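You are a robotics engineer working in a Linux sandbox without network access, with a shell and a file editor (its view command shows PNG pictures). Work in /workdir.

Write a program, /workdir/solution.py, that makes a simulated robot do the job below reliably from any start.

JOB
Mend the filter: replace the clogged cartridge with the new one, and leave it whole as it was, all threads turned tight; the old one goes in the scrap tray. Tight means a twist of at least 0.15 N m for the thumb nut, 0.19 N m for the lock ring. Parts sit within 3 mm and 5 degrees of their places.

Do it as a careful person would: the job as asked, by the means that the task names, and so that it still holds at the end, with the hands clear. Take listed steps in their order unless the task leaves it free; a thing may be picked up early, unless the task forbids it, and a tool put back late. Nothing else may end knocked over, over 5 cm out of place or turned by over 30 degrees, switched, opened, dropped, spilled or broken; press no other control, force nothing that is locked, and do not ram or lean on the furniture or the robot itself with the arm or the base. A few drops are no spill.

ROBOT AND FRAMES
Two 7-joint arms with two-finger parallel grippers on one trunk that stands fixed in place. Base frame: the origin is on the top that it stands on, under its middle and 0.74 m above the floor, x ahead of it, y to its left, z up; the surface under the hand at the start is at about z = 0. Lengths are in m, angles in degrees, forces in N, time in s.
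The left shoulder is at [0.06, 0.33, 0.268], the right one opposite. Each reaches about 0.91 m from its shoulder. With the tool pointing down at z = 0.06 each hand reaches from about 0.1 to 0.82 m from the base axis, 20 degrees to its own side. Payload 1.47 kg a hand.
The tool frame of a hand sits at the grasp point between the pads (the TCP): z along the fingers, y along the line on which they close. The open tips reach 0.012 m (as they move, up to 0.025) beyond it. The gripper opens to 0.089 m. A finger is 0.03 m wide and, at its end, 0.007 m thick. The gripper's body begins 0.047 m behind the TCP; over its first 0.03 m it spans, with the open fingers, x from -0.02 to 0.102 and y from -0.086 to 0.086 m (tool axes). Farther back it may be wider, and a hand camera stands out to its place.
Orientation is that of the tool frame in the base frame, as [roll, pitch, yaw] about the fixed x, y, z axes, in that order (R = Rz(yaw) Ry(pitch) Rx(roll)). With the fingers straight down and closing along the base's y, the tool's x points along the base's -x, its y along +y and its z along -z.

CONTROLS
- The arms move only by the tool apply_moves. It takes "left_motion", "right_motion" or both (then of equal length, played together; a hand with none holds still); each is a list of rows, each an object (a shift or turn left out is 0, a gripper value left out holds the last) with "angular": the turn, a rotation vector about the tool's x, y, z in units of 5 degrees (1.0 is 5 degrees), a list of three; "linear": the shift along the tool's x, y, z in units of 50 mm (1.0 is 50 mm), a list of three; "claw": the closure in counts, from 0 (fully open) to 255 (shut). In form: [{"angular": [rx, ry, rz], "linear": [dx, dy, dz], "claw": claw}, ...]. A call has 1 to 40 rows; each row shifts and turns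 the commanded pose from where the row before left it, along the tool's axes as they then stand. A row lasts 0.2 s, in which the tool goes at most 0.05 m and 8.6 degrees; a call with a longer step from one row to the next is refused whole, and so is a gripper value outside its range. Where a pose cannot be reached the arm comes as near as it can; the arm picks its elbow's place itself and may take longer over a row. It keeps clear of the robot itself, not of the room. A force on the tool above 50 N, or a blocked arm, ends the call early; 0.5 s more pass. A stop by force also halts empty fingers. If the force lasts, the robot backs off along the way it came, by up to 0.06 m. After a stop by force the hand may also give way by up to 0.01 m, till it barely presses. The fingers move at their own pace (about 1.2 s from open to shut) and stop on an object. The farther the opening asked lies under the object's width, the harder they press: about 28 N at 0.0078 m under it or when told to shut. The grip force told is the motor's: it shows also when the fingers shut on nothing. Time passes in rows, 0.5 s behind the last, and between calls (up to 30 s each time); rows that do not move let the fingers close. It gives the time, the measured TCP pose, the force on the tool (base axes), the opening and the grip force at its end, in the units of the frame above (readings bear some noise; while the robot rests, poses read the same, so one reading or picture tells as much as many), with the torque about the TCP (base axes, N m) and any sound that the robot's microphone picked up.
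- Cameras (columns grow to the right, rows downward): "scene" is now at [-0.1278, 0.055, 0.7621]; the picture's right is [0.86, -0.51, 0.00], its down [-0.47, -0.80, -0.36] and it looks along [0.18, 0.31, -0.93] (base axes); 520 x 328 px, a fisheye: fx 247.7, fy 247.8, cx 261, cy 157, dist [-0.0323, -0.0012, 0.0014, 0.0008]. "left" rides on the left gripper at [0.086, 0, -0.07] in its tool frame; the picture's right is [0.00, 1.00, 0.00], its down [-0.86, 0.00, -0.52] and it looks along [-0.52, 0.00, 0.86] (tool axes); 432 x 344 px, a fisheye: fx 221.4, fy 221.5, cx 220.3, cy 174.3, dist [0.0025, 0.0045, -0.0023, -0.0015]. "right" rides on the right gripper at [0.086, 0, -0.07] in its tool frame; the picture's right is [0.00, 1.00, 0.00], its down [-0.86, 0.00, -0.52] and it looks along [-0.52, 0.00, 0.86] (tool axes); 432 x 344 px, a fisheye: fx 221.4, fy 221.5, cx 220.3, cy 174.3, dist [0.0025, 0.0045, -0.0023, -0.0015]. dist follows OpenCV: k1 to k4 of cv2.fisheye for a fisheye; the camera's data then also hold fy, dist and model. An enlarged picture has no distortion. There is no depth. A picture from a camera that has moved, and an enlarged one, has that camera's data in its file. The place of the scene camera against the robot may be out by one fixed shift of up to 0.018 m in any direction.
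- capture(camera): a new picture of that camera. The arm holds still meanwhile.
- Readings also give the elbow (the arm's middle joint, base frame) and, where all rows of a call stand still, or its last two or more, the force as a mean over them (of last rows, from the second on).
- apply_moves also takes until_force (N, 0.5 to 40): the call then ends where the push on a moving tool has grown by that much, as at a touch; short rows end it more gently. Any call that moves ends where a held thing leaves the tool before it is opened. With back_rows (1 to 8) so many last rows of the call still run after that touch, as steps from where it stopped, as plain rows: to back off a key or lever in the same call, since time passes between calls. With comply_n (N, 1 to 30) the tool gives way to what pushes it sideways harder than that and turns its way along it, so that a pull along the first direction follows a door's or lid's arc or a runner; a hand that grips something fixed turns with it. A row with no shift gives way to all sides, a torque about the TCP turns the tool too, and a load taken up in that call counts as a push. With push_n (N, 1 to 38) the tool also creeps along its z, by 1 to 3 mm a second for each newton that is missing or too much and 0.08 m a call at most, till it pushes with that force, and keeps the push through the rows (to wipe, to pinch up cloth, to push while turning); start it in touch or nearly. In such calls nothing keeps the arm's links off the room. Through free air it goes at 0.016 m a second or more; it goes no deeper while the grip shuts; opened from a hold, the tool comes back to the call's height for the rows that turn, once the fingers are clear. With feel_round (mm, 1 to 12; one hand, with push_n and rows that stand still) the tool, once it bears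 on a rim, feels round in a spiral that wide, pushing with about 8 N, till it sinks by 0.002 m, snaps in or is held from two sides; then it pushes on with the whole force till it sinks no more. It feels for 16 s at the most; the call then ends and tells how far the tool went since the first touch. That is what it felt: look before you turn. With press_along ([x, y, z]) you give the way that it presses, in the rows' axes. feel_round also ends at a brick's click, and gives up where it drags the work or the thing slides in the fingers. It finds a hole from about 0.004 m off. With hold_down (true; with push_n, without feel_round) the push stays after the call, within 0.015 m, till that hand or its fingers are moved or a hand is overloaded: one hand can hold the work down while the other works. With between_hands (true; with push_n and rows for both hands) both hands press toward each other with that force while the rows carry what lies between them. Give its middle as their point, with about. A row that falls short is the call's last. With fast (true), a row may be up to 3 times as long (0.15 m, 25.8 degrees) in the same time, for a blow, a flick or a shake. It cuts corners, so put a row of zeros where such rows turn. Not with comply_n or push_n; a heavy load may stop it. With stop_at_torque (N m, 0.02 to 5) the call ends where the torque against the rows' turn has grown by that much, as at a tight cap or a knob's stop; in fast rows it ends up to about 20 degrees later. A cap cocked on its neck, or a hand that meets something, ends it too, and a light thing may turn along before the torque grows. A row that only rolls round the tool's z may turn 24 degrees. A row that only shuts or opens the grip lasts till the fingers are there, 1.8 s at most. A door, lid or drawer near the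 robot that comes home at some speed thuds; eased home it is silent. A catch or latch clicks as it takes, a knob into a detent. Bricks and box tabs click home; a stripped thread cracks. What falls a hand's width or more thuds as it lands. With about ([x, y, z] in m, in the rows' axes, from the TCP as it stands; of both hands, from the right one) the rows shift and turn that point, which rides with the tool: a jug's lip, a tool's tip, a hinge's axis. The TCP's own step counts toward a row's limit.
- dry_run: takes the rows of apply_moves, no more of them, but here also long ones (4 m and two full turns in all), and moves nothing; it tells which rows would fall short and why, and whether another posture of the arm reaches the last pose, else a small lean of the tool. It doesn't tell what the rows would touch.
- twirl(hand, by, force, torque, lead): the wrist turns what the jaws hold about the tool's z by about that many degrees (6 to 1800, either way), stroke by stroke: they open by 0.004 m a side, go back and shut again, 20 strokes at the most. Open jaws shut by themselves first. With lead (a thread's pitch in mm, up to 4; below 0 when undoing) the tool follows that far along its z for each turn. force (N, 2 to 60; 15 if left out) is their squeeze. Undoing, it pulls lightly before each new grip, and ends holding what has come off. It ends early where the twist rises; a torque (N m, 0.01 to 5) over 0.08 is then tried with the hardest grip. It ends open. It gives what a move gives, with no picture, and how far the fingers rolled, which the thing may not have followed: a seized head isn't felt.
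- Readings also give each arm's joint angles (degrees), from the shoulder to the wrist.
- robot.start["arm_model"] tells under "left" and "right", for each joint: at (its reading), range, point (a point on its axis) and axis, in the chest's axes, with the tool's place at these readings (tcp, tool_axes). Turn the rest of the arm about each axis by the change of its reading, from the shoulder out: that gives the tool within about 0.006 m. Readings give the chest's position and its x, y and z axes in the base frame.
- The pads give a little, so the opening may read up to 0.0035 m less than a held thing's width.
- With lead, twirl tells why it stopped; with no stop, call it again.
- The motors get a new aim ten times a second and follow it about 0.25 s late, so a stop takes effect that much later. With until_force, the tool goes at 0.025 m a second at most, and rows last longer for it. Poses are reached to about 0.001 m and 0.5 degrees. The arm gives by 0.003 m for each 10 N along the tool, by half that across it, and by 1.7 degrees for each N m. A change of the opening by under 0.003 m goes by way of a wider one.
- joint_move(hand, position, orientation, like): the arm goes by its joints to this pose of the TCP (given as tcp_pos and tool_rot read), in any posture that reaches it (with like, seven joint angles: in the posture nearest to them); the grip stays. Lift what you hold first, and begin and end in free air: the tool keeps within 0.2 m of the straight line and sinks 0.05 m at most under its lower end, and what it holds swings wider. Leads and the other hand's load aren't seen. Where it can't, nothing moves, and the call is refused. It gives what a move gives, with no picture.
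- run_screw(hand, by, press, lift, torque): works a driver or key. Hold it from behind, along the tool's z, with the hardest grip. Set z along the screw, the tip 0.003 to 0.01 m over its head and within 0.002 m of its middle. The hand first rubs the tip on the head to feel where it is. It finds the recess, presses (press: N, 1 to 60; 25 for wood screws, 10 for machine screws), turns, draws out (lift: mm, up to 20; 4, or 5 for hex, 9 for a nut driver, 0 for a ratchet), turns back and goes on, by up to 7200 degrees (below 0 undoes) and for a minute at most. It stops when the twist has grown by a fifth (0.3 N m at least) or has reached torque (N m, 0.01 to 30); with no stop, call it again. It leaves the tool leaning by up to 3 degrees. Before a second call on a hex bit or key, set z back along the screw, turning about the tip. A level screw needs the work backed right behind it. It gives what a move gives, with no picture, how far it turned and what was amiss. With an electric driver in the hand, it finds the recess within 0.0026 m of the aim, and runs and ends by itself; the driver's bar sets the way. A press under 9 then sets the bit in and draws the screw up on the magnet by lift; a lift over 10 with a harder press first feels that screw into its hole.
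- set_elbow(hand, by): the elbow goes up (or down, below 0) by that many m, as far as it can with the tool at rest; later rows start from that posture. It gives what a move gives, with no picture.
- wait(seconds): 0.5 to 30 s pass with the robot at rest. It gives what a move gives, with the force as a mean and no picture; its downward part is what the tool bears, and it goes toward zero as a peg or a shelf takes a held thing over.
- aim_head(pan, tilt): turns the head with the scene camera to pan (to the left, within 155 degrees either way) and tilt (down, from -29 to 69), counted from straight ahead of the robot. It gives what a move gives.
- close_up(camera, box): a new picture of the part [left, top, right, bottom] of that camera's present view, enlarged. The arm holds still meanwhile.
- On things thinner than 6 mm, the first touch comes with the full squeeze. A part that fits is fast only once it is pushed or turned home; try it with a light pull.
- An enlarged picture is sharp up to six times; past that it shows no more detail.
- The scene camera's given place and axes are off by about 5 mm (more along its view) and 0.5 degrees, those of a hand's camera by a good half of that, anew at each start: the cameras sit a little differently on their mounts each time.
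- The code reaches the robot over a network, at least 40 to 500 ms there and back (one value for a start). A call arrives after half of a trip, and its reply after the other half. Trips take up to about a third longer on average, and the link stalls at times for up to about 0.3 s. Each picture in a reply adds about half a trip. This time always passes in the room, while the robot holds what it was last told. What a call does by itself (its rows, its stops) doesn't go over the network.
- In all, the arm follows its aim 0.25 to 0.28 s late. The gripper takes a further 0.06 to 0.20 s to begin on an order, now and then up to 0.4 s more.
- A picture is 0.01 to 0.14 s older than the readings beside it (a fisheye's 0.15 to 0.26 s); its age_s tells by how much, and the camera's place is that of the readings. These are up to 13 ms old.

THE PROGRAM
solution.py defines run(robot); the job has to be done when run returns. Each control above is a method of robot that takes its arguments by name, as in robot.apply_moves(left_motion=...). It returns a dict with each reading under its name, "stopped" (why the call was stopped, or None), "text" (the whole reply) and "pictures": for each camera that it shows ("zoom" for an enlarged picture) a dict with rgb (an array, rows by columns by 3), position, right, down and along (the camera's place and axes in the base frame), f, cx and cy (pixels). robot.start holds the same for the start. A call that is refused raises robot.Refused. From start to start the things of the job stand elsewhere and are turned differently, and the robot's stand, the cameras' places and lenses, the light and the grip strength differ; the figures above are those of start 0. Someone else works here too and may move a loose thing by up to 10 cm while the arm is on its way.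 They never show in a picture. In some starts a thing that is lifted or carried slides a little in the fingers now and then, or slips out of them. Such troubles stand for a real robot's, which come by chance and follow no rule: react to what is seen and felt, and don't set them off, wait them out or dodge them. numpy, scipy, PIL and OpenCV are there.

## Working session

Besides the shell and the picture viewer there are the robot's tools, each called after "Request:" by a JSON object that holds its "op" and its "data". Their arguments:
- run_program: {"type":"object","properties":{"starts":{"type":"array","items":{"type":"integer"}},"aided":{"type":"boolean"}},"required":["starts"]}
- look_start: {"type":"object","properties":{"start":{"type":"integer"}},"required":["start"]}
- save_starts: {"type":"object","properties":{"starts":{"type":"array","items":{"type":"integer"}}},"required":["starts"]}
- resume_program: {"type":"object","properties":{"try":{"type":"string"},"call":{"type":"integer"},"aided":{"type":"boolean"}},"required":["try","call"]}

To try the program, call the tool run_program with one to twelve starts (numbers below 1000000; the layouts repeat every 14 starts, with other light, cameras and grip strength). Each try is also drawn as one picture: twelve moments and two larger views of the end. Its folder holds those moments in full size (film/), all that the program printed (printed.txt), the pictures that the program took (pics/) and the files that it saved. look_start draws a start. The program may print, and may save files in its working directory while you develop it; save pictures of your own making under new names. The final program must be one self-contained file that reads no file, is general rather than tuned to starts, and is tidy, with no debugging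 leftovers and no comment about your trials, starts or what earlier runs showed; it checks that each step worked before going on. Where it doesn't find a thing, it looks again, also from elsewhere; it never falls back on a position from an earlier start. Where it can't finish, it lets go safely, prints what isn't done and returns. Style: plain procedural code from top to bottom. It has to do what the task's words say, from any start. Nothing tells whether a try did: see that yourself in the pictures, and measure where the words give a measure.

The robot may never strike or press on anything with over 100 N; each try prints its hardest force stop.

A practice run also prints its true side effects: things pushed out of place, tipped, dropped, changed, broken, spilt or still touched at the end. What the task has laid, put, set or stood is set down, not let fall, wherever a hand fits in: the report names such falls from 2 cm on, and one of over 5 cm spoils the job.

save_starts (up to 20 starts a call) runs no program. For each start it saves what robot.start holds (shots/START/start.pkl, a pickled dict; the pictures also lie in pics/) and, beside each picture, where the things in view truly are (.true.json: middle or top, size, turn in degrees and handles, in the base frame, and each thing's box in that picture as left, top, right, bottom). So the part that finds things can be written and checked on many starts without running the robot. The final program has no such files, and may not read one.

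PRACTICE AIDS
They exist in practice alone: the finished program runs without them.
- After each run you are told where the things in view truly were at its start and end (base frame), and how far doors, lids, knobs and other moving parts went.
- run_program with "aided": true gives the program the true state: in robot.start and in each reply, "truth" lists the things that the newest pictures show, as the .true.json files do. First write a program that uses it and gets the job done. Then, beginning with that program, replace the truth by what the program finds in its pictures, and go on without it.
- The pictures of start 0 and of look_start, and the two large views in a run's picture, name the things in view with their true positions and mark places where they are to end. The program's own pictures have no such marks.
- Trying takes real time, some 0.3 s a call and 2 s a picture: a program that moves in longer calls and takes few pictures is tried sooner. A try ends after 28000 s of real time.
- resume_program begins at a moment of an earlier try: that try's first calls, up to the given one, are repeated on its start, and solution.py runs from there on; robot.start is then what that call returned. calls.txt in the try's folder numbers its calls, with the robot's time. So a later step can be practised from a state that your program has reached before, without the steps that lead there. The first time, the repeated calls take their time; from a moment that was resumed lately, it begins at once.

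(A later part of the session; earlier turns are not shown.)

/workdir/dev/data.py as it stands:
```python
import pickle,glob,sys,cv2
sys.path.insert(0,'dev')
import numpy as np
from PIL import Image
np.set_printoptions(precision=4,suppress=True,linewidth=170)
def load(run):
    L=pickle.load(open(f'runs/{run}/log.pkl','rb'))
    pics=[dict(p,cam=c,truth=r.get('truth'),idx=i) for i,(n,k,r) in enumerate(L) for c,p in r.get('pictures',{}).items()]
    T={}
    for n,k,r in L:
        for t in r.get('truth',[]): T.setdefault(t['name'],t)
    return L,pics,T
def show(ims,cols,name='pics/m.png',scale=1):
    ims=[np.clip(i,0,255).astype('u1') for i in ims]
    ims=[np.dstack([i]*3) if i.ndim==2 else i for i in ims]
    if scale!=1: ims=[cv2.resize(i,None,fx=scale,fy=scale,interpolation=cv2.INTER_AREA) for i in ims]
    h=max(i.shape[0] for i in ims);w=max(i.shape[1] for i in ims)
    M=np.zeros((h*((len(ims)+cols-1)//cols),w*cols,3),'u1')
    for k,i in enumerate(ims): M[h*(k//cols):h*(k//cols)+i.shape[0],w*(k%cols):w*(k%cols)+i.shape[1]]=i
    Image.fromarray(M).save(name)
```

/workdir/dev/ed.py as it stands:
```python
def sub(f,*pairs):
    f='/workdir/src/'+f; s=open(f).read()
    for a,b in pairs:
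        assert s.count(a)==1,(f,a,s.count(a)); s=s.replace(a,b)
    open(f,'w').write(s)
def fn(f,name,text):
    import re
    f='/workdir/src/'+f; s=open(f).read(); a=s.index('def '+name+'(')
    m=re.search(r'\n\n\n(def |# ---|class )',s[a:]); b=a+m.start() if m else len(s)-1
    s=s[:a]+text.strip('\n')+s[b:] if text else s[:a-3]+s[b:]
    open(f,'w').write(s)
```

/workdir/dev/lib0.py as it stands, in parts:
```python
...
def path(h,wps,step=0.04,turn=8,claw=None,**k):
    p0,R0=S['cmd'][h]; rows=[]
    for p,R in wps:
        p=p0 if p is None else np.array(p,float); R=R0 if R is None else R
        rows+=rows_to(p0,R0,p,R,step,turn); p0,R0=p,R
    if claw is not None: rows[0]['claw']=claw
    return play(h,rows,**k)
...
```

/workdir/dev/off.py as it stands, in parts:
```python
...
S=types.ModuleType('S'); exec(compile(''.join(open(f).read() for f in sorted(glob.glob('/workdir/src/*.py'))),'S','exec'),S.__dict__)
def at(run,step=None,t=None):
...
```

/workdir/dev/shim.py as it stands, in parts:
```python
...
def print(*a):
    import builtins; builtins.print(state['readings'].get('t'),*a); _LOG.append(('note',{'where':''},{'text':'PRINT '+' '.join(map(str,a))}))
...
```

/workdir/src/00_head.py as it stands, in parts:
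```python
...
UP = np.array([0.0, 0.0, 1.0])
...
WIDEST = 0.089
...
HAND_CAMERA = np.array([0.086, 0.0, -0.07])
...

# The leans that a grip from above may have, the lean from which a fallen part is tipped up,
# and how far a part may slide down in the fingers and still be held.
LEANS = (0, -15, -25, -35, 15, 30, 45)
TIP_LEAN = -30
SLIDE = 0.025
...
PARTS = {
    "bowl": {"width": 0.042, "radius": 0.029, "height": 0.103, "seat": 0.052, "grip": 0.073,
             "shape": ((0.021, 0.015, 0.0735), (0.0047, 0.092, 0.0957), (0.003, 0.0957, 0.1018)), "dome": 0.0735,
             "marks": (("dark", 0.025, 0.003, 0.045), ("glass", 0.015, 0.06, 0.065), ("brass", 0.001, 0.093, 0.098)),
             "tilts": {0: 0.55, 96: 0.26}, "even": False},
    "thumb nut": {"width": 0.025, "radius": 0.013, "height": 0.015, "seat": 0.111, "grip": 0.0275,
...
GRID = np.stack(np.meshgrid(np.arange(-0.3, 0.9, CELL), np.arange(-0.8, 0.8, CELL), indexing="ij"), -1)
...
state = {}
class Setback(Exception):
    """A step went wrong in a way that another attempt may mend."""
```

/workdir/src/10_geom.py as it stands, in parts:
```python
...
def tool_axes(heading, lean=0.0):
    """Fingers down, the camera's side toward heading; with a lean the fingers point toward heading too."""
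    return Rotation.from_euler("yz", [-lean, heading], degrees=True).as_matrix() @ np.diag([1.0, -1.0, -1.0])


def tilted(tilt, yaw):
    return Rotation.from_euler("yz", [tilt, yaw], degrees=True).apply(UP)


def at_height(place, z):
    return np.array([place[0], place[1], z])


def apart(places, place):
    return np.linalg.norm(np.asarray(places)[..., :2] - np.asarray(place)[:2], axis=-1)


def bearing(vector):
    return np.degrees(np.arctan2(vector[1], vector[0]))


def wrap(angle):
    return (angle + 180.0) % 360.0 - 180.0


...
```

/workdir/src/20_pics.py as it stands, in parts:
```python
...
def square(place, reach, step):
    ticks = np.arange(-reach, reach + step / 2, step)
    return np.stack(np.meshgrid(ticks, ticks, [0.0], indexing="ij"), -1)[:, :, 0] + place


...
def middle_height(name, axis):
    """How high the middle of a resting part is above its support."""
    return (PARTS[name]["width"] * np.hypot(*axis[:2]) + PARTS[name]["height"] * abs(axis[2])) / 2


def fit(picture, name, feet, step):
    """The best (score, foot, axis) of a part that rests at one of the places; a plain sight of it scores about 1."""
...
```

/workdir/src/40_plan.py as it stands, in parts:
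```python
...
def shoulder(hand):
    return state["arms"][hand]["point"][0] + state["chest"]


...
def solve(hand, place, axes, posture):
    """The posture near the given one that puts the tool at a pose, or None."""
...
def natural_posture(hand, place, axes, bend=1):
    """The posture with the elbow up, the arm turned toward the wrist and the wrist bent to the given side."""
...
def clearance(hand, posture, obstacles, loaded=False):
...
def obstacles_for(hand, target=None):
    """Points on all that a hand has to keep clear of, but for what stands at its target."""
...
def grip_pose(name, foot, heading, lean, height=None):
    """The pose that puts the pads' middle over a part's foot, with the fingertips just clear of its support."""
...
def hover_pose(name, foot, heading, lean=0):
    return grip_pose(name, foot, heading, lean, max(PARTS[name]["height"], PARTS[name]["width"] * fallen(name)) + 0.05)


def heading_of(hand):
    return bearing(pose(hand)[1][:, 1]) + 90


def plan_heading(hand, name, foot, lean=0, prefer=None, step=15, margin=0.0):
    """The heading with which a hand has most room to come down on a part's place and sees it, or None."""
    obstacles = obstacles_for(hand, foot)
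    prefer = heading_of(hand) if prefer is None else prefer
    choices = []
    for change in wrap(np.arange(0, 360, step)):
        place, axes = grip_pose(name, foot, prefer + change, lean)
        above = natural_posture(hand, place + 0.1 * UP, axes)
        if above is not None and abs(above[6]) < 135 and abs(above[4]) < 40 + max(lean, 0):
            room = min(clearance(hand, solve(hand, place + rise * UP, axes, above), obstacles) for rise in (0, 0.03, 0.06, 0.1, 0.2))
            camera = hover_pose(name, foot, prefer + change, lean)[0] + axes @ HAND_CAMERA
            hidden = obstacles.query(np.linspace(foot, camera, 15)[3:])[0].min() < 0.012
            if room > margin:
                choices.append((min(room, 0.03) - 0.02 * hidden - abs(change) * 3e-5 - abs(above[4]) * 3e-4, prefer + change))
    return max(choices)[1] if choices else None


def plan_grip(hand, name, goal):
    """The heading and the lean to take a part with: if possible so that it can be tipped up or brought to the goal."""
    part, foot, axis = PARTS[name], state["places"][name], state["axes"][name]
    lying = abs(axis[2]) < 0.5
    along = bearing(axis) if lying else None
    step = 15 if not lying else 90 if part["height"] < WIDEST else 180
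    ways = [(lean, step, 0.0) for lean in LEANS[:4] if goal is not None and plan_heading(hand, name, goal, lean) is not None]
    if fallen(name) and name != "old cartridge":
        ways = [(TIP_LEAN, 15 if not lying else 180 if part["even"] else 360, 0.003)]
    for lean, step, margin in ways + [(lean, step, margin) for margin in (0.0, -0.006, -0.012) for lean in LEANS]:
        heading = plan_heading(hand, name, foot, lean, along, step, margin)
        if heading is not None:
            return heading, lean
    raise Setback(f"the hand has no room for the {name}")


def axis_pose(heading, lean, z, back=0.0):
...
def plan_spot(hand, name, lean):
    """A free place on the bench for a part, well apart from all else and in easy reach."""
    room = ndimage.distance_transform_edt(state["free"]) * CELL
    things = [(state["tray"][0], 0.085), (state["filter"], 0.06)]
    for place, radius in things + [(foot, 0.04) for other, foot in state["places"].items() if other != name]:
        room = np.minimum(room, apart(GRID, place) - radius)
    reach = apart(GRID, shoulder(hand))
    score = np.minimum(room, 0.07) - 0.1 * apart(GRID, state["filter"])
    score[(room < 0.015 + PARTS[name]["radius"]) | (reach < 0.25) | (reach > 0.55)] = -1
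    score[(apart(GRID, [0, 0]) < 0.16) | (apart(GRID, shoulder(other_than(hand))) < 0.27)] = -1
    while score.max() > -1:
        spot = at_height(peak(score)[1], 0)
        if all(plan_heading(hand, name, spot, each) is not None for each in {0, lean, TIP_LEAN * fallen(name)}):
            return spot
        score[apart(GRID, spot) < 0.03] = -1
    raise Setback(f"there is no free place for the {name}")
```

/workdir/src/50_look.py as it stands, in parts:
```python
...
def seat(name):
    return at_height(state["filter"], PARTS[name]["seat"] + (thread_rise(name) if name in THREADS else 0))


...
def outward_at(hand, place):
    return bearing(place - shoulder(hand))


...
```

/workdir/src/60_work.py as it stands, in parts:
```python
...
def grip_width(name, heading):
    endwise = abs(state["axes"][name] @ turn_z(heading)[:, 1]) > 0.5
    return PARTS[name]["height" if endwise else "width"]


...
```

```bash
cd /workdir && cat src/60_work.py; cat dev/shim.py; cat dev/t_grip.py
```

```text
# ---------------------------------------------------------------- handling parts

def load_pose(foot, heading):
    """The pose that puts the held part's foot at a place."""
    axes = tool_axes(heading, state["lean"])
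    return foot - axes @ state["hold"], axes


def held_foot(hand):
    place, axes = pose(hand)
    return place + axes @ state["hold"]


def note_hold(hand, name, foot, lean, width):
    place, axes = pose(hand)
    state.update(held=name, lean=lean, width=width, hold=(foot - place) @ axes * [1, 0, 1])
    state["turned"][name] -= heading_of(hand)


def note_tipping(hand):
    """If the fallen part is held so that leaning the hand over tips it up, count it as it will then be set down."""
    name, heading = state["held"], heading_of(hand)
    ahead, aside, up = state["axes"][name] @ turn_z(heading)
    if state["lean"] > TIP_LEAN or abs(aside) > 0.5 or (ahead < -0.5 and not PARTS[name]["even"]):
        return
    middle = state["hold"] + middle_height(name, state["axes"][name]) * tool_axes(0, state["lean"])[2]
    state["lean"] += 90 if up < -0.5 else np.degrees(np.arccos(up))
    state["axes"][name] = tilted(90 if up < -0.5 else 0, heading)
    state["hold"] = middle - middle_height(name, state["axes"][name]) * tool_axes(0, state["lean"])[2]


def approach(hand, name, goal):
    """Bring the hand over a part, following it if it has fallen or was moved; gives the heading and the lean."""
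    searched = None
    for _ in range(6):
        hidden = False
        if state["lost"] == name:
            search(hand, name)
            hidden = searched is not None and apart(searched, state["places"][name]) < 0.005
            searched = state["places"][name]
        foot, axis = state["places"][name], state["axes"][name]
        heading, lean = plan_grip(hand, name, goal)
        travel(hand, *hover_pose(name, foot, heading, lean))
        set_opening(hand, grip_width(name, heading) + 0.02)
        seen = (foot, axis) if hidden else inspect(hand, name, foot)
        if seen is None:
            state["lost"] = name
        elif in_filter(name):
            return heading, lean
        else:
            state["places"][name], state["axes"][name] = seen
            agreement = abs(seen[1] @ axis) if PARTS[name]["even"] else seen[1] @ axis
            if agreement > 0.99:
                return heading, lean
    raise Setback(f"the {name} is not where it seemed to be")


def grip_width(name, heading):
    endwise = abs(state["axes"][name] @ turn_z(heading)[:, 1]) > 0.5
    return PARTS[name]["height" if endwise else "width"]


def over_rod(name):
    """The place of a part's foot just before it goes on the rod; the ring hangs down from the bowl."""
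    return at_height(state["filter"], ROD_TOP + (0.018 if name == "bowl" else 0.006))


def lift_clear(hand):
    """Draw the held part up, off the rod if it sits on it; if it resists, set it back."""
    name, (place, axes), foot = state["held"], state["aim"][hand], held_foot(hand)
    on_rod = apart(foot, state["filter"]) < 0.02
    stopped = None
    if on_rod and name == "bowl":
        # The twist rolls the ring, which the flange takes along, out of the mouth of its thread.
        stopped = move(hand, [(place + 0.003 * UP, axes), (place + 0.012 * UP, turn_z(30) @ axes)], 0.002, 2, until_force=20)
    rise = (over_rod(name)[2] if on_rod else 0.005) + SLIDE - foot[2]
    stopped = stopped or move_to_height(hand, place[2] + rise, step=0.005, until_force=15)
    check(None, "lifting")
    if stopped:
        move_to_height(hand, place[2], step=0.002, until_force=4)
        let_go(hand)
        raise Setback(f"the {name} resists being lifted")


def take(hand, name, goal=None):
    if state["held"] == name:
        return
    heading, lean = approach(hand, name, goal)
    foot, width = state["places"][name], grip_width(name, heading)
    toward_top = at_height(state["axes"][name], 0) * PARTS[name]["height"] / 6
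    if PARTS[name]["even"] or width != PARTS[name]["width"]:
        toward_top *= 0
    reach = settle if in_filter(name) else move_to
    check(reach(hand, *grip_pose(name, foot + toward_top, heading, lean), step=0.005, until_force=6), f"reaching for the {name}")
    set_opening(hand, width - 0.009)
    if not holds(hand, width):
        set_opening(hand, width + 0.02)
        raise Setback(f"the fingers did not get hold of the {name}")
    note_hold(hand, name, foot, lean, width)
    lift_clear(hand)
    if fallen(name) and name != "old cartridge":
        note_tipping(hand)


def let_go(hand):
    """Open the fingers and rise off the part."""
    name, foot, heading = state["held"], held_foot(hand), heading_of(hand)
    state["held"], state["places"][name] = None, foot
    state["turned"][name] += heading
    set_opening(hand, state["width"] + 0.018)
    check(move_to(hand, *hover_pose(name, foot, heading, state["lean"]), step=0.012), f"leaving the {name}")


def is_clear(hand, spot, ground):
    """Whether the hand's camera shows bare ground on its side of a spot."""
    patch = spot + lattice([0.012, 0.02, 0.028], [-0.016, 0, 0.016], [0]) @ turn_z(heading_of(hand)).T
    view = look(hand)
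    return sample(materials(view)[ground], project(view, patch)).mean() > 0.5


def set_down(hand, spot, ground):
    """Set the held part down by touch and see how it has come to rest."""
    name, prefer = state["held"], None
    if fallen(name) and name != "old cartridge":
        prefer = heading_of(hand) - bearing(state["axes"][name]) + plan_heading(hand, name, spot, TIP_LEAN)
    heading = plan_heading(hand, name, spot, state["lean"], prefer)
    if heading is None:
        raise Setback(f"the hand has no room to set the {name} down")
    travel(hand, *load_pose(spot + 0.065 * UP, heading))
    if not is_clear(hand, spot, ground):
        raise Setback(f"the place for the {name} is not as it was")
    touched = move_to(hand, *load_pose(spot + 0.02 * UP, heading), step=0.005, until_force=4) \
        or move_to(hand, *load_pose(spot - 0.015 * UP, heading), step=0.002, until_force=3)
    check(None if touched else "nothing is under it", f"setting the {name} down")
    let_go(hand)
    state["places"][name][2] = spot[2]
    seen = inspect(hand, name, state["places"][name])
    if seen is None:
        state["lost"] = name
        raise Setback(f"the {name} is not where it was set down")
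    state["places"][name], state["axes"][name] = seen


def set_on_bench(hand):
    """Set the held part down on free bench; a place where that fails is not tried again."""
    spot = plan_spot(hand, state["held"], state["lean"])
    try:
        set_down(hand, spot, "bench")
    except Setback:
        state["free"][apart(GRID, spot) < 0.02] &= state["held"] is None
        raise


def set_aside(hand, name):
    """Stand a part upright on free bench; a fallen one comes up by a quarter turn at a time."""
    for _ in range(5):
        take(hand, name)
        set_on_bench(hand)
        if not fallen(name):
            return
    raise Setback(f"the {name} does not stay upright")


def fetch(hand, name, goal):
    """Take a part in a grip that suits the goal, by way of the bench if need be."""
    take(hand, name, goal)
    awkward = state["lean"] > 20 or plan_heading(hand, name, goal, state["lean"]) is None
    if name == "old cartridge":
        if awkward:
            set_on_bench(hand)
    elif awkward or fallen(name):
        set_aside(hand, name)
    take(hand, name, goal)


def scrap_old_cartridge(hand):
    name = "old cartridge"
    find_tray(hand)
    spot = at_height(state["tray"][0], TRAY_FLOOR)
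    fetch(hand, name, spot)
    set_down(hand, spot, "red")
    find_tray(hand)
    if not in_tray(state["places"][name]):
        state["lost"] = name
        raise Setback("the old cartridge is not in the tray")


def slip_on(hand, heading):
    """Lower the held part over the rod to its seat, feeling for the hole if it catches."""
    name = state["held"]
    depth = seat(name)[2]
    travel(hand, *load_pose(over_rod(name) + SLIDE * UP, heading))
    settle(hand, *load_pose(over_rod(name), heading), step=0.005, until_force=4)
    for _ in range(4):
        check(None, "lowering")
        move_to_height(hand, state["aim"][hand][0][2] + depth - 0.003 - held_foot(hand)[2], step=0.003, until_force=4)
        check(None, "lowering")
        short = held_foot(hand)[2] - depth
        if short < 0.0025 or (short < SLIDE and sits_right(hand, name)):
            return
        play(hand, [{}] * 5, push_n=8, feel_round=3, press_along=(-UP @ pose(hand)[1]).tolist())
        anchor(hand)
    lift_clear(hand)
    set_on_bench(hand)
    raise Setback(f"the {name} does not go over the rod")


def sits_right(hand, name):
    seen = inspect(hand, name, seat(name))
    return seen is not None and apart(seen[0], state["filter"]) < 0.002 and seen[1][2] > 0.9


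def put_in(hand, name):
    fetch(hand, name, seat(name))
    slip_on(hand, plan_heading(hand, name, seat(name), state["lean"], -state["turned"][name], margin=-0.01))
    let_go(hand)
    state["places"][name] = seat(name)
    if not sits_right(hand, name):
        raise Setback(f"the {name} does not sit right")


# ---------------------------------------------------------------- threads

def thread_height(name):
    return THREADS[name]["grip"] + thread_rise(name)


def arc(start, end, lean, low, high, pace):
    count = int(abs(end - start) / pace) + 2
    return [axis_pose(heading, lean, z) for heading, z in np.linspace([start, low], [end, high], count)]


def stroke(hand, name, stance, way, pace, twist):
    """Swing back, grip the ring or nut and turn it once (way 1 undoes); gives the angle and the reason of a stop."""
    thread, (lean, middle, half), z = THREADS[name], stance, thread_height(name)
    start, end = middle - way * half, middle + way * half
    set_opening(hand, thread["width"] + 0.011)
    swing = arc(middle + wrap(heading_of(hand) - middle), start, lean, z, z, thread["pace"] + 2)
    check(move(hand, swing, turn=thread["pace"] + 2.5) or move(hand, swing[-1:]), "swinging back")
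    set_opening(hand, 0)
    if not holds(hand, thread["width"]):
        raise Setback(f"the fingers did not get hold of the {name}")
    rise = way * 2 * half / 360 * thread["pitch"] - (0.0006 if way < 0 else 0)
    stopped = move(hand, arc(start, end, lean, z, z + rise, pace)[1:], turn=pace + 2, stop_at_torque=twist)
    turned = wrap(heading_of(hand) - middle) + way * half
    state["undone"][name] += turned
    return abs(turned), stopped


def is_free(hand):
    """Try the held ring or nut with a light pull."""
    before = pose(hand)[0][2]
    stopped = move_to_height(hand, state["aim"][hand][0][2] + 0.005, step=0.001, until_force=7)
    return not stopped and pose(hand)[0][2] - before > 0.0035


def unscrew(hand, name, stance):
    """Undo stroke by stroke; True with the part held just above its thread, False if the arm should start afresh."""
    thread, postures = THREADS[name], []
    while state["undone"][name] < 2 * thread["length"]:
        check(stroke(hand, name, stance, 1, thread["pace"], 4 * thread["twist"])[1], f"undoing the {name}")
        if state["undone"][name] > thread["length"] and is_free(hand):
            state["undone"][name] = thread["length"]
            return True
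        postures.append(reading(hand, "joint angles"))
        if abs(postures[-1] - postures[0]).max() > 10:
            return False
    raise RuntimeError(f"the {name} does not come free")


def screw_down(hand, name, stance):
    """Do up stroke by stroke; True once the twist is met twice in a row, False if the arm should start afresh."""
    thread, postures, met = THREADS[name], [], False
    while state["undone"][name] > -thread["length"]:
        pace = 2 if met else 4 if state["undone"][name] < 2 * stance[2] + 60 else thread["pace"]
        turned, stopped = stroke(hand, name, stance, -1, pace, thread["twist"])
        if met and stopped and turned < 20:
            if state["undone"][name] > 360:
                unscrew(hand, name, stance)
                raise Setback(f"the {name} jams before it is home")
            stroke(hand, name, (*stance[:2], min(thread["nip"] / 2, stance[2])), -1, 3, 4 * thread["twist"])
            state["undone"][name] = 0
            return True
        met = bool(stopped)
        if not met:
            postures.append(reading(hand, "joint angles"))
            if abs(postures[-1] - postures[0]).max() > 10:
                return False
    raise RuntimeError(f"the {name} does not get tight")


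def reach_nut(hand):
    """Put the open fingers beside the nut; gives the lean, the middle heading and the stroke to each side."""
    middle = outward_at(hand, state["filter"])
    set_opening(hand, THREADS["thumb nut"]["width"] + 0.018)
    travel(hand, *hover_pose("thumb nut", seat("thumb nut"), middle))
    check(settle(hand, *axis_pose(middle, 0, thread_height("thumb nut")), step=0.005, until_force=6), "reaching for the nut")
    return 0, middle, NUT_STROKE


def undo_nut(hand):
    name = "thumb nut"
    if in_filter(name):
        while not unscrew(hand, name, reach_nut(hand)):
            pass
        note_hold(hand, name, at_height(state["filter"], pose(hand)[0][2] - PARTS[name]["grip"]), 0, PARTS[name]["width"])
        lift_clear(hand)
    set_aside(hand, name)


def do_up_nut(hand):
    name = "thumb nut"
    while not screw_down(hand, name, reach_nut(hand)):
        pass
    set_opening(hand, PARTS[name]["width"] + 0.018)
    move_to(hand, *hover_pose(name, seat(name), heading_of(hand)), step=0.012)
    if not sits_right(hand, name):
        raise Setback("the thumb nut is not home")


def reach_ring(hand):
    """Put the open fingers beside the ring; gives the lean, the middle heading and the stroke to each side."""
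    z = thread_height("lock ring")
    for lean, bend, middle, half in plan_ring_strokes(hand)[:24:3]:
        entry = ring_entry(middle, lean)
        try:
            travel(hand, *entry[0], bend)
        except Setback:
            continue
        if in_reach(hand, entry + arc(middle, middle - half, lean, z, z, 12) + arc(middle - half, middle + half, lean, z, z, 12)):
            set_opening(hand, THREADS["lock ring"]["width"] + 0.016)
            check(move(hand, entry[1:-1]), "nearing the ring")
            check(move(hand, [axis_pose(middle, lean, z)], step=0.005, until_force=8), "reaching for the ring")
            return lean, middle, half
    raise Setback("the arm cannot get at the lock ring")


def leave_ring(hand, stance):
    lean, middle, _ = stance
    z = thread_height("lock ring")
    if pose(hand)[0][2] > z + 0.003:
        move_to_height(hand, z, step=0.001, until_force=3)
    set_opening(hand, THREADS["lock ring"]["width"] + 0.016)
    back = arc(middle + wrap(heading_of(hand) - middle), middle, lean, z, z, 7)
    check(move(hand, back + ring_entry(middle, lean)[-2::-1]), "leaving the ring")


def work_ring(hand, turning):
    done = False
    while not done:
        stance = reach_ring(hand)
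        try:
            done = turning(hand, "lock ring", stance)
        finally:
            leave_ring(hand, stance)


def take_off_bowl(hand):
    if in_filter("bowl"):
        work_ring(hand, unscrew)
    set_aside(hand, "bowl")


# ---------------------------------------------------------------- the job

def prepare(robot):
    arms = {hand: {name: np.array(value, float) for name, value in robot.start["arm_model"][hand].items()} for hand in HANDS}
    for arm in arms.values():
        arm["axis"] /= np.linalg.norm(arm["axis"], axis=1, keepdims=True)
    state.clear()
    state.update({"robot": robot, "readings": dict(robot.start), "arms": arms, "chest": np.array(robot.start["chest position"]),
                  "aim": {}, "bench colour": {}, "camera shift": {hand: np.zeros(3) for hand in HANDS},
                  "room": mast(), "held": None, "lost": None, "axes": dict.fromkeys(PARTS, UP),
                  "turned": dict.fromkeys(PARTS, 0.0), "undone": dict.fromkeys(THREADS, 0.0)})
    for hand in HANDS:
        anchor(hand)


def withdraw(hand):
    """Set down what is held, on free bench or else right below, and take the hand away."""
    if state["held"]:
        with suppress(Setback, state["robot"].Refused):
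            set_on_bench(hand)
    with suppress(Setback, state["robot"].Refused):
        if state["held"]:
            move_to_height(hand, 0.02, step=0.003, until_force=3)
            let_go(hand)
        set_opening(hand, reading(hand, "gripper_width") + 0.015)
        park(hand)


def persist(step, *arguments):
    for _ in range(6):
        try:
            return step(state["hand"], *arguments)
        except Setback as setback:
            print(f"Trying again: {setback}.")
    return step(state["hand"], *arguments)


def run(robot):
    steps = [("measure the filter", find_axis),
             ("take off the lock ring and the bowl", take_off_bowl),
             ("measure the rod", refine_axis),
             ("take off the thumb nut", undo_nut),
             ("take off the baffle disc", set_aside, "baffle disc"),
             ("scrap the old cartridge", scrap_old_cartridge),
             ("put in the new cartridge", put_in, "new cartridge"),
             ("put the baffle disc back", put_in, "baffle disc"),
             ("put the thumb nut back", put_in, "thumb nut"),
             ("tighten the thumb nut", do_up_nut),
             ("put the bowl back", put_in, "bowl"),
             ("tighten the lock ring", work_ring, screw_down),
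             ("clear the hands", park)]
    prepare(robot)
    try:
        survey([labelled(picture, camera) for camera, picture in robot.start["pictures"].items()])
        while steps:
            persist(*steps[0][1:])
            steps.pop(0)
        print("The filter is mended.")
    except (Setback, RuntimeError, robot.Refused) as trouble:
        print(f"Giving up: {trouble}. Not done: {', '.join(step[0] for step in steps)}.")
        if "hand" in state:
            withdraw(state["hand"])


import pickle as _pk, sys as _sys, traceback as _tb
_LOG=[]; _call=call; _run=run; _measure=measure
def _where():
    f=_sys._getframe(2); n=[]
    while f and f.f_code.co_name not in ('run','persist'): n.append(f.f_code.co_name); f=f.f_back
    return '/'.join(n[::-1])
def call(control,**k):
    try: r=_call(control,**k)
    except Exception as e:
        _LOG.append(('note',{'where':_where()},{'text':'REFUSED '+str(e)})); raise
    _LOG.append((control,dict(k,where=_where()),r)); return r
def measure(view,name,guess,*a,**k):
    r=_measure(view,name,guess,*a,**k)
    _LOG.append(('note',{'where':_where()},{'text':f'measure {name} guess {np.round(guess,4)} -> {np.round(r[1],4)} axis {r[0]:.2f} {r[2].round(2)} {state["filter"].round(4)} shift {state["camera shift"]["left"].round(4)}'})); return r
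def print(*a):
    import builtins; builtins.print(state['readings'].get('t'),*a); _LOG.append(('note',{'where':''},{'text':'PRINT '+' '.join(map(str,a))}))
def run(robot):
    _LOG.append(('start',{'where':''},robot.start))
    try: _run(robot)
    finally: _pk.dump(_LOG,open('log.pkl','wb'))
_persist=persist; _survey=survey; _prepare=prepare; _N=[0]; _RES=None
def persist(step,*a):
    _N[0]+=1
    if _RES and _N[0]<_RES['n']: return
    import copy
    _LOG.append(('note',{'where':'','state':copy.deepcopy({k:v for k,v in state.items() if k not in('robot','readings')}),'n':_N[0]},{'text':f'STEP {_N[0]} {step.__name__} {[x for x in a if isinstance(x,str)]}'}))
    return _persist(step,*a)
def survey(p):
    if not _RES: _survey(p)
def prepare(robot):
    if not _RES: return _prepare(robot)
    state.update(_RES['state'],robot=robot,readings={}); call('wait',seconds=0.5); robot.start['pictures']={}

_clear=is_clear
def is_clear(hand,spot,ground):
    r=_clear(hand,spot,ground); v=labelled(_LOG[-1][2]['pictures'][hand],hand)
    patch = spot + lattice([0.012, 0.02, 0.028], [-0.016, 0, 0.016], [0]) @ turn_z(heading_of(hand)).T
    _LOG.append(('note',{'where':''},{'text':f'clear {ground} {sample(materials(v)[ground],project(v,patch)).mean():.2f} {(sample(log_colours(v),project(v,patch)).mean(0)-state["bench colour"][hand]).round(2)}'})); return r
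from t_fit import *
done=set()
for d in D:
    t=d['truth']; name=d['name']
    if d['kind']!='far' or not t or (d['run'],name) in done: continue
    done.add((d['run'],name)); at('022_start'+d['run'],step=list(S.PARTS).index(name)+3); st=S.state
    st.update(axes=dict.fromkeys(S.PARTS,S.UP),lost=None,held=None); t0=time.time()
    sc,foot,ax=S.fit(dict(d['pic']),name,S.square(S.at_height(t['centre'],0),.01,.001),.001); st['places'][name]=foot; st['axes'][name]=ax
    o=f"{d['run']} {name[:5]} {foot[:2].round(2)} t{t['tilt']} s{sc:.1f}"
    try:
        h,l=S.plan_grip('left',name,None); o+=f' lean {l} w{S.grip_width(name,h)}'
        if l==0 and not S.fallen(name): continue
        if l==-30: l=60+6*(name=='bowl'); st['axes'][name]=S.UP if ax[2]>-.5 else S.tilted(90,0)
        sp=S.plan_spot('left',name,l); h=S.plan_heading('left',name,sp,l); o+=f' spot {sp[:2].round(2)} J{S.natural_posture("left",*S.grip_pose(name,sp,h,l))[3:].round()}'
    except S.Setback as e: o+=' '+str(e)[:22]
    print(o,f'{time.time()-t0:.0f}s')
for run in sorted(glob.glob('runs/02[01]_*')):
    at(run[5:],step=6); S.state.update(axes=dict.fromkeys(S.PARTS,S.UP),lost=None); n='new cartridge'
    print(run[14:],np.round(S.plan_grip('left',n,S.seat(n))),S.plan_grip('left','old cartridge',S.at_height(S.state['tray'][0],.004))[1],end=' | ')
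```

```bash
cd /workdir && cat dev/off.py dev/t_fit.py dev/e12.py dev/mkresume.py dev/ed.py build.sh; ls runs | tail -30
```

```text
import sys,os,glob; sys.path.insert(0,'/workdir/dev')
from data import *
import types
S=types.ModuleType('S'); exec(compile(''.join(open(f).read() for f in sorted(glob.glob('/workdir/src/*.py'))),'S','exec'),S.__dict__)
def at(run,step=None,t=None):
    L=pickle.load(open(f'/workdir/runs/{run}/log.pkl','rb')); rd={}
    for n,k,r in L:
        if n!='note':
            if t is not None and r.get('t',0)>t: break
            rd.update(r)
        if 'state' in k:
            S.state.clear(); S.state.update(k['state'])
            if k['n']==step: break
    S.state['readings']=rd
    return L
if os.environ.get('X'): exec(os.environ['X'],S.__dict__)
import sys,time; sys.path.insert(0,'/workdir/dev')
from off import *
D=pickle.load(open('pics/drops.pkl','rb')); ims=[]; rng=np.random.default_rng(0)
def draw(p,name,mid,ax):
    im=p['rgb'].copy(); A,a=S.facing(p,np.r_[mid,ax][None]); P,T=S.edge_model(name,round(a[0]))
    for u,v in S.project(p,mid+P@A[0]): cv2.circle(im,(int(round(u)),int(round(v))),1,(0,255,0),-1)
    return im
if __name__=='__main__':
  for name in S.PARTS:
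    o=[]; t0=time.time()
    for d in D:
        t=d['truth']
        if d['kind']!=sys.argv[1] or d['name']!=name or not t: continue
        S.state['bench colour']=d['bench']; p=dict(d['pic']); c=np.array(t['centre'])
        feet=S.square(S.at_height(c[:2]+rng.uniform(-.004,.004,2),0),.01,.001).reshape(-1,3)
        F=[S.fit(p,name,feet,.001,[tl]) for tl in S.PARTS[name]['tilts']]
        k=int(np.argmin([abs(tl-t["tilt"]%(180 if S.PARTS[name]["even"] else 999)) for tl in S.PARTS[name]['tilts']])); f=F[k]
        o.append(f"{d['run']}/{t['tilt']}:{f[0]*100:.0f}>{max(g[0] for g in F if g is not f)*100:.0f} e{S.apart(f[1],c)*1000:.1f}")
        if d["run"] in sys.argv[2:] or name in sys.argv[2:]: ims.append(draw(p,name,f[1]+S.middle_height(name,f[2])*S.UP,f[2])[56:-56,56:-56])
    print(name,f'{(time.time()-t0)/len(o):.1f}s',' | '.join(o))
  if ims: show(ims,5)

TN={'bowl':'filter bowl','thumb nut':'thumb nut','baffle disc':'baffle disc','old cartridge':'clogged cartridge','new cartridge':'cartridge'}
def _tr(n):
    for _,k,r in _LOG[::-1][:12]:
        for t in r.get('truth',[]):
            if t['name']==n and 'centre' in t: return t
def _tag(kind,name): _LOG.append(('note',{'where':'','kind':kind,'name':name},{'text':f'TAG {kind} {name}'}))
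def drop(hand,name):
    rng=np.random.default_rng()
    v=look(hand); look_closely(v,held_foot(hand)+PARTS[name]['height']/2*UP,max(.035,.6*PARTS[name]['height'])); _tag('hand',name)
    try: spot=plan_spot(hand,name,0)
    except Setback: spot=np.array([.3,.05,0])
    p,ax=state['aim'][hand]; f=held_foot(hand)
    if f[2]<.14: move_to_height(hand,p[2]+.15-f[2]); p,ax=state['aim'][hand]; f=held_foot(hand)
    d=(spot-f)*[1,1,0]
    claw=int((1-(PARTS[name]['width']+.004)/WIDEST)*255)
    if rng.random()<.6:
        u=rng.uniform(.5,.9); rows=rows_through(hand,[(p+u*d,ax)],.02,8); 
        rows[max(0,len(rows)-1)]['claw']=claw; rows+=[dict(rows[-1])]*2
    else:
        rows=rows_through(hand,[(p+d,ax),(p+d-rng.uniform(0,.08)*UP,ax)],.02,8)+[{'claw':claw},{}]
    play(hand,rows); state['held']=None; state['places'][name]=spot; call('wait',seconds=3); set_opening(hand,WIDEST); anchor(hand)
    move_to_height(hand,.3)
    t=None
    for aside in (0,120,-120):
        for v in view_from(hand,at_height(spot,.3),outward_at(hand,spot)+aside):
            _tag('wide',name)
            tt=[x for x in state['readings']['truth'] if x['name']==TN[name]]
            if tt:
                t=tt[0]; look_closely(v,np.array(t['centre']),max(.04,.7*PARTS[name]['height'])); _tag('far',name)
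    print('DROP',name,t and (t['centre'],t['tilt']),round(float(apart(t['centre'],spot)),2) if t else '', (_tr('lock ring') or {}).get('centre') if name=='bowl' else '')
    if t:
        c=np.array(t['centre']); state['places'][name]=at_height(c,0)
        h=plan_heading(hand,name,at_height(c,0))
        if h is not None:
            for v in view_from(hand,at_height(c,t['foot_top_z'][1]+.07),h):
                look_closely(v,c,max(.04,.7*PARTS[name]['height'])); _tag('near',name)
def set_aside(hand,name):
    take(hand,name); drop(hand,name)
def _run(robot):
    prepare(robot)
    try:
        survey([labelled(picture, camera) for camera, picture in robot.start["pictures"].items()])
        for s in [(find_axis,),(take_off_bowl,),(refine_axis,),(undo_nut,),(set_aside,'baffle disc'),(set_aside,'old cartridge'),(set_aside,'new cartridge')]: persist(*s)
    except (Setback,RuntimeError) as e: print('END',e)
import sys,pickle,zlib,base64,os
L=pickle.load(open(f'runs/{sys.argv[1]}/log.pkl','rb')); c=0
for n,k,r in L:
    c+=n not in('note','start') or r.get('text','').startswith('REFUSED')
    if k.get('n')==int(sys.argv[2]):
        os.system('./build.sh'); b=base64.b64encode(zlib.compress(pickle.dumps({'n':k['n'],'state':k['state']})))
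        open('solution.py','a').write(f'import zlib as _z,base64 as _b\n_RES=_pk.loads(_z.decompress(_b.b64decode({b!r})))\n'); print('call',c,r['text'],'t',t); break
    t=r.get('t',locals().get('t'))
def sub(f,*pairs):
    f='/workdir/src/'+f; s=open(f).read()
    for a,b in pairs:
        assert s.count(a)==1,(f,a,s.count(a)); s=s.replace(a,b)
    open(f,'w').write(s)
def fn(f,name,text):
    import re
    f='/workdir/src/'+f; s=open(f).read(); a=s.index('def '+name+'(')
    m=re.search(r'\n\n\n(def |# ---|class )',s[a:]); b=a+m.start() if m else len(s)-1
    s=s[:a]+text.strip('\n')+s[b:] if text else s[:a-3]+s[b:]
    open(f,'w').write(s)
#!/bin/sh
cd /workdir; cat src/*.py > solution.py
[ "$1" = final ] || cat dev/shim.py >> solution.py
python -m py_compile solution.py && wc -l solution.py
017_start1
017_start12
017_start6
017_start8
018_start6
019_start6
020_start1
020_start12
020_start5
020_start8
021_start0
021_start10
021_start11
021_start13
021_start2
021_start3
021_start4
021_start6
021_start7
021_start9
022_start14
022_start15
022_start16
022_start17
022_start19
022_start20
022_start22
022_start23
022_start24
022_start27
```

```bash
cd /workdir && cat > dev/t_tip.py <<'EOF'
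import sys,time; sys.path.insert(0,'/workdir/dev')
from off import *
at('022_start14',step=3); st=S.state; st.update(axes=dict.fromkeys(S.PARTS,S.UP),lost=None,held=None)
print(st['arms']['left']['range'].tolist(), S.shoulder('left'), st['filter'], st['tray'])
for spot in ([.3,.05],[.2,.0],[.36,.12],[.25,-.1],[.15,.12]):
  spot=S.at_height(spot,0); ob=S.obstacles_for('left',spot)
  for lean in (-45,-30,45,60):
    for bend in (1,-1):
        o=[]
        for h in range(-180,180,15):
            p,ax=S.grip_pose('new cartridge',spot,h,lean,0.034)
            a=S.natural_posture('left',p+.1*S.UP,ax,bend)
            if a is None: continue
            P=[S.solve('left',p+r*S.UP,ax,a) for r in (0,.05,.1,.15)]
            if any(x is None for x in P): continue
            P=np.array(P); room=min(S.clearance('left',x,ob) for x in P)
            if (abs(P)<=S.EASY_RANGE).all() and room>0: o.append(f'{int(S.wrap(h-S.outward_at("left",spot)))}:{abs(np.diff(P,axis=0)).max():.0f}')
        print(spot[:2],lean,bend,' '.join(o))
EOF
python dev/t_tip.py
```

```text
[[-175.0, 175.0], [-116.0, 118.0], [-175.0, 175.0], [-3.0, 181.0], [-175.0, 175.0], [-95.0, 178.0], [-175.0, 175.0]] [0.0601 0.33   0.268 ] [0.2767 0.2604 0.    ] [array([0.252, 0.46 ]), 156]
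[0.3  0.05] -45 1 -115:10 -100:9 -85:8 -70:7 -55:7 -40:7 124:12 139:16 169:33
[0.3  0.05] -45 -1 -85:7 -70:7
[0.3  0.05] -30 1 -130:17 -115:12 -100:9 -85:8 -70:8 -55:8 -40:8 -25:8 -10:8 4:8 19:8 109:10 124:15 139:22 154:31
[0.3  0.05] -30 -1 -130:19 -115:11 -100:7 -85:6 -70:6 -55:6 124:15 139:26 169:66
[0.3  0.05] 45 1 -70:10 -55:12 -40:16 64:10 79:9 94:8 109:7 124:7
[0.3  0.05] 45 -1 94:7 109:7
[0.3  0.05] 60 1 79:9 94:8 109:7
[0.3  0.05] 60 -1 94:8
[0.2 0. ] -45 1 -67:7 37:7 52:7 67:7 82:8 97:9
[0.2 0. ] -45 -1 
[0.2 0. ] -30 1 -82:8 -67:8 -52:8 -37:8 -22:8 -7:8 7:8 22:8 37:8 52:8 67:8 82:8 97:9
[0.2 0. ] -30 -1 67:6 82:6 97:7
[0.2 0. ] 45 1 -112:7 -97:8 -82:9 112:7 -127:7
[0.2 0. ] 45 -1 
[0.2 0. ] 60 1 
[0.2 0. ] 60 -1 
[0.36 0.12] -45 1 -129:13 -114:10 -99:9 -84:8
[0.36 0.12] -45 -1 -99:8 -84:7
[0.36 0.12] -30 1 -129:17 -114:12 -99:9 -84:8
[0.36 0.12] -30 -1 -129:19 -114:11 -99:7 -84:6 170:63
[0.36 0.12] 45 1 35:19 50:13 65:10 80:9 95:8
[0.36 0.12] 45 -1 65:9 80:8 95:7
[0.36 0.12] 60 1 
[0.36 0.12] 60 -1 
[ 0.25 -0.1 ] -45 1 -113:8 66:6 81:6 96:7 111:8 126:9 141:13 156:20 -143:14 -128:10
[ 0.25 -0.1 ] -45 -1 
[ 0.25 -0.1 ] -30 1 -113:8 -98:7 36:7 51:7 66:7 81:6 96:7 111:7 126:10 141:16 156:24 171:48 -158:27 -143:17 -128:11
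[ 0.25 -0.1 ] -30 -1 81:6 96:6 111:6 126:9 141:15 156:46 -158:51 -143:18 -128:9
[ 0.25 -0.1 ] 45 1 -113:6 -98:6 -83:7 -68:8 -53:9 -38:13 -23:20 36:14 51:10 66:8
[ 0.25 -0.1 ] 45 -1 -38:15 -23:24
[ 0.25 -0.1 ] 60 1 -53:9
[ 0.25 -0.1 ] 60 -1 
[0.15 0.12] -45 1 
[0.15 0.12] -45 -1 
[0.15 0.12] -30 1 
[0.15 0.12] -30 -1 
[0.15 0.12] 45 1 
[0.15 0.12] 45 -1 
[0.15 0.12] 60 1 
[0.15 0.12] 60 -1 
```

```bash
cd /workdir && cat > /tmp/e.py <<'EOF'
import sys; sys.path.insert(0,'/workdir/dev')
from ed import *
sub('00_head.py',("the lean from which a fallen part is tipped up,","the two between which a fallen part is tipped up,"),("TIP_LEAN = -30","TIP_LEANS = (-35, 45)"))
fn('40_plan.py','fallen','''
def fallen(name, tilt=2):
    return state["axes"][name][2] < np.cos(np.radians(tilt))
''')
fn('40_plan.py','plan_heading','''
def plan_heading(hand, name, foot, lean=0, prefer=None, step=15, margin=0.0):
    """The heading with which a hand has most room to come down on a part's place and sees it, or None."""
    obstacles = obstacles_for(hand, foot)
    prefer = heading_of(hand) if prefer is None else prefer
    choices = []
    for change in wrap(np.arange(0, 360, step)):
        place, axes = grip_pose(name, foot, prefer + change, lean)
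        above = natural_posture(hand, place + 0.1 * UP, axes)
        if above is None or abs(above[6]) > 135 + abs(lean) / 2 or abs(above[4]) > 40 + 2 * abs(lean):
            continue
        postures = [solve(hand, place + rise * UP, axes, above) for rise in (0, 0.03, 0.06, 0.1, 0.2)]
        room = min(clearance(hand, posture, obstacles) for posture in postures)
        if room > margin:
            camera = hover_pose(name, foot, prefer + change, lean)[0] + axes @ HAND_CAMERA
            hidden = obstacles.query(np.linspace(foot, camera, 15)[3:])[0].min() < 0.012
            strain = abs(change) / 10 + abs(above[4]) + abs(postures[0] - above).max()
            choices.append((min(room, 0.03) - 0.02 * hidden - strain * 3e-4, prefer + change))
    return max(choices)[1] if choices else None
''')
fn('40_plan.py','plan_grip','''
def plan_grip(hand, name, goal):
    """The heading and the lean to take a part with: if possible so that it can be tipped up or brought to the goal."""
    part, foot, axis = PARTS[name], state["places"][name], state["axes"][name]
    lying = abs(axis[2]) < 0.5
    step = 15 if not lying else 90 if part["height"] < WIDEST else 180
    if fallen(name) and name != "old cartridge":
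        ways = [(lean, 15 if not lying else 180 if part["even"] else 360, 0.003) for lean in TIP_LEANS]
    else:
        ways = [(lean, step, 0.0) for lean in LEANS[:4] if goal is not None and plan_heading(hand, name, goal, lean) is not None]
    for lean, step, margin in ways + [(lean, step, margin) for margin in (0.0, -0.006, -0.012) for lean in LEANS]:
        heading = plan_heading(hand, name, foot, lean, bearing(axis) + 180 * (lean > 0) if lying else None, step, margin)
        if heading is not None:
            return heading, lean
    raise Setback(f"the hand has no room for the {name}")
''')
sub('40_plan.py',("score = np.minimum(room, 0.07) - 0.1 * apart(GRID, state[\"filter\"])","score = np.minimum(room, 0.07) - 0.1 * apart(GRID, state[\"filter\"]) - 0.05 * (GRID[..., 0] < 0.05)"),
("TIP_LEAN * fallen(name)","TIP_LEANS[0] * fallen(name, 45)"))
fn('60_work.py','note_tipping','''
def note_tipping(hand):
    """If the fallen part is held so that leaning the hand over tips it up, count it as it will then be set down."""
    name, lean = state["held"], sum(TIP_LEANS) - state["lean"]
    now, then = tool_axes(heading_of(hand), state["lean"]), tool_axes(heading_of(hand), lean)
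    axis = state["axes"][name]
    tipped = then @ (axis @ now)
    if PARTS[name]["even"] and tipped[2] < 0:
        tipped = -tipped
    if state["lean"] in TIP_LEANS and tipped[2] > axis[2] + 0.7:
        state["hold"] += middle_height(name, axis) * now[2] - middle_height(name, tipped) * then[2]
        state["lean"], state["axes"][name] = lean, tipped
''')
sub('60_work.py',('''    if fallen(name) and name != "old cartridge":
        prefer = heading_of(hand) - bearing(state["axes"][name]) + plan_heading(hand, name, spot, TIP_LEAN)''','''    if fallen(name, 45) and name != "old cartridge":
        prefer = heading_of(hand) - bearing(state["axes"][name]) + plan_heading(hand, name, spot, TIP_LEANS[0])'''))
EOF
python /tmp/e.py && grep -n "TIP_LEAN\b" src/*.py; cat > dev/t_grip.py <<'EOF'
from t_fit import *
done=set()
for d in D:
    t=d['truth']; name=d['name']
    if d['kind']!='far' or not t or (d['run'],name) in done or name=='old cartridge' and 0: continue
    done.add((d['run'],name)); at('022_start'+d['run'],step=list(S.PARTS).index(name)+3); st=S.state
    st.update(axes=dict.fromkeys(S.PARTS,S.UP),lost=None,held=None); t0=time.time()
    sc,foot,ax=S.fit(dict(d['pic']),name,S.square(S.at_height(t['centre'],0),.01,.001),.001); st['places'][name]=foot; st['axes'][name]=ax
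    o=f"{d['run']} {name[:5]} {foot[:2].round(2)} t{t['tilt']} s{sc:.1f}"
    try:
        h,l=S.plan_grip('left',name,None); o+=f' lean {l} w{S.grip_width(name,h)}'
        if l==0 and (not S.fallen(name) or name[0]=='o'): continue
        if l in S.TIP_LEANS: l=10-l; st['axes'][name]=S.tilted(10,0) if ax[2]>-.5 else S.tilted(100,0)
        sp=S.plan_spot('left',name,l); h=S.plan_heading('left',name,sp,l); o+=f' spot {sp[:2].round(2)} J{S.natural_posture("left",*S.grip_pose(name,sp,h,l))[3:].round()}'
    except S.Setback as e: o+=' '+str(e)[:22]
    print(o,f'{time.time()-t0:.0f}s')
for run in sorted(glob.glob('runs/02[01]_*')):
    at(run[5:],step=6); S.state.update(axes=dict.fromkeys(S.PARTS,S.UP),lost=None); n='new cartridge'
    print(run[14:],np.round(S.plan_grip('left',n,S.seat(n))),S.plan_grip('left','old cartridge',S.at_height(S.state['tray'][0],.004))[1],end=' | ')
EOF
python dev/t_grip.py
```

```text
15 thumb [0.16 0.14] t180 s1.1 lean -35 w0.025 spot [0.2  0.12] J[173. -81.  46. 159.] 1s
15 old c [0.29 0.12] t180 s1.1 lean -15 w0.026 spot [0.38 0.1 ] J[131.  -5.  49. -11.] 1s
15 new c [0.33 0.27] t90 s0.8 lean -15 w0.026 spot [0.4  0.09] J[128.  -9.  47. -21.] 1s
16 bowl [0.4 0.1] t98 s0.9 lean -15 w0.042 spot [0.32 0.04] J[135. -15.  44. -33.] 1s
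16 thumb [0.3  0.07] t90 s1.0 lean 0 w0.025 spot [0.3  0.03] J[147.  -0.  25. -47.] 1s
16 new c [0.41 0.06] t180 s1.0 lean -15 w0.026 spot [ 0.38 -0.02] J[112.  -1.  56.  -2.] 1s
17 new c [0.17 0.16] t90 s1.2 lean -35 w0.026 spot [0.2  0.04] J[ 129.   27.   70. -161.] 1s
19 bowl [0.43 0.08] t97 s0.6 lean -25 w0.042 spot [0.32 0.04] J[127. -20.  55. -27.] 1s
19 new c [0.08 0.01] t180 s1.0 lean -15 w0.026 spot [ 0.24 -0.06] J[123.   4.  52.  10.] 1s
20 bowl [0.31 0.22] t95 s0.6 lean -35 w0.042 spot [0.34 0.14] J[134. -37.  67. 153.] 1s
20 thumb [ 0.2  -0.09] t180 s1.2 lean -35 w0.025 spot [ 0.16 -0.05] J[ 133.   52.   57. -150.] 1s
20 new c [0.39 0.14] t90 s1.2 lean 0 w0.044 spot [0.46 0.16] J[136.  -0.  28.  16.] 1s
22 new c [0.32 0.24] t90 s0.8 lean -35 w0.026 spot [0.36 0.26] J[ 138.   37.   63. -158.] 1s
23 old c [0.06 0.03] t90 s0.7 lean -25 w0.026 spot [ 0.19 -0.02] J[125.  -8.  59. -11.] 1s
23 new c [ 0.24 -0.16] t90 s0.9 lean -35 w0.026 spot [ 0.22 -0.01] J[ 116.   27.   74. -158.] 1s
24 thumb [ 0.27 -0.05] t90 s0.9 lean 0 w0.015 spot [ 0.26 -0.07] J[133.   0.  30. -53.] 1s
24 new c [0.07 0.02] t90 s1.1 lean -25 w0.044 spot [ 0.16 -0.08] J[129.  31.  47.  41.] 1s
27 bowl [0.18 0.15] t96 s1.1 lean -15 w0.042 spot [0.17 0.09] J[158. -10.  41. -17.] 1s
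27 thumb [0.24 0.02] t180 s1.2 lean -35 w0.025 spot [0.25 0.03] J[ 141.   53.   55. -153.] 1s
27 new c [ 0.37 -0.17] t90 s0.8 lean -35 w0.026 spot [ 0.34 -0.01] J[ 131.   62.   52. -145.] 1s
1 [345. -25.] -15 | 12 [-10. -15.] 0 | 5 [280. -25.] 0 | 8 [47.  0.] -15 | 0 [59.  0.] -15 | 10 [-129.    0.] -15 | 11 [-115.    0.] -15 | 13 [ -6. -15.] 0 | 2 [294. -25.] -15 | 3 [14.  0.] -15 | 4 [44.  0.] -15 | 6 [51.  0.] -15 | 7 [ -6. -25.] -15 | 9 [-51.   0.] -15 | 
```

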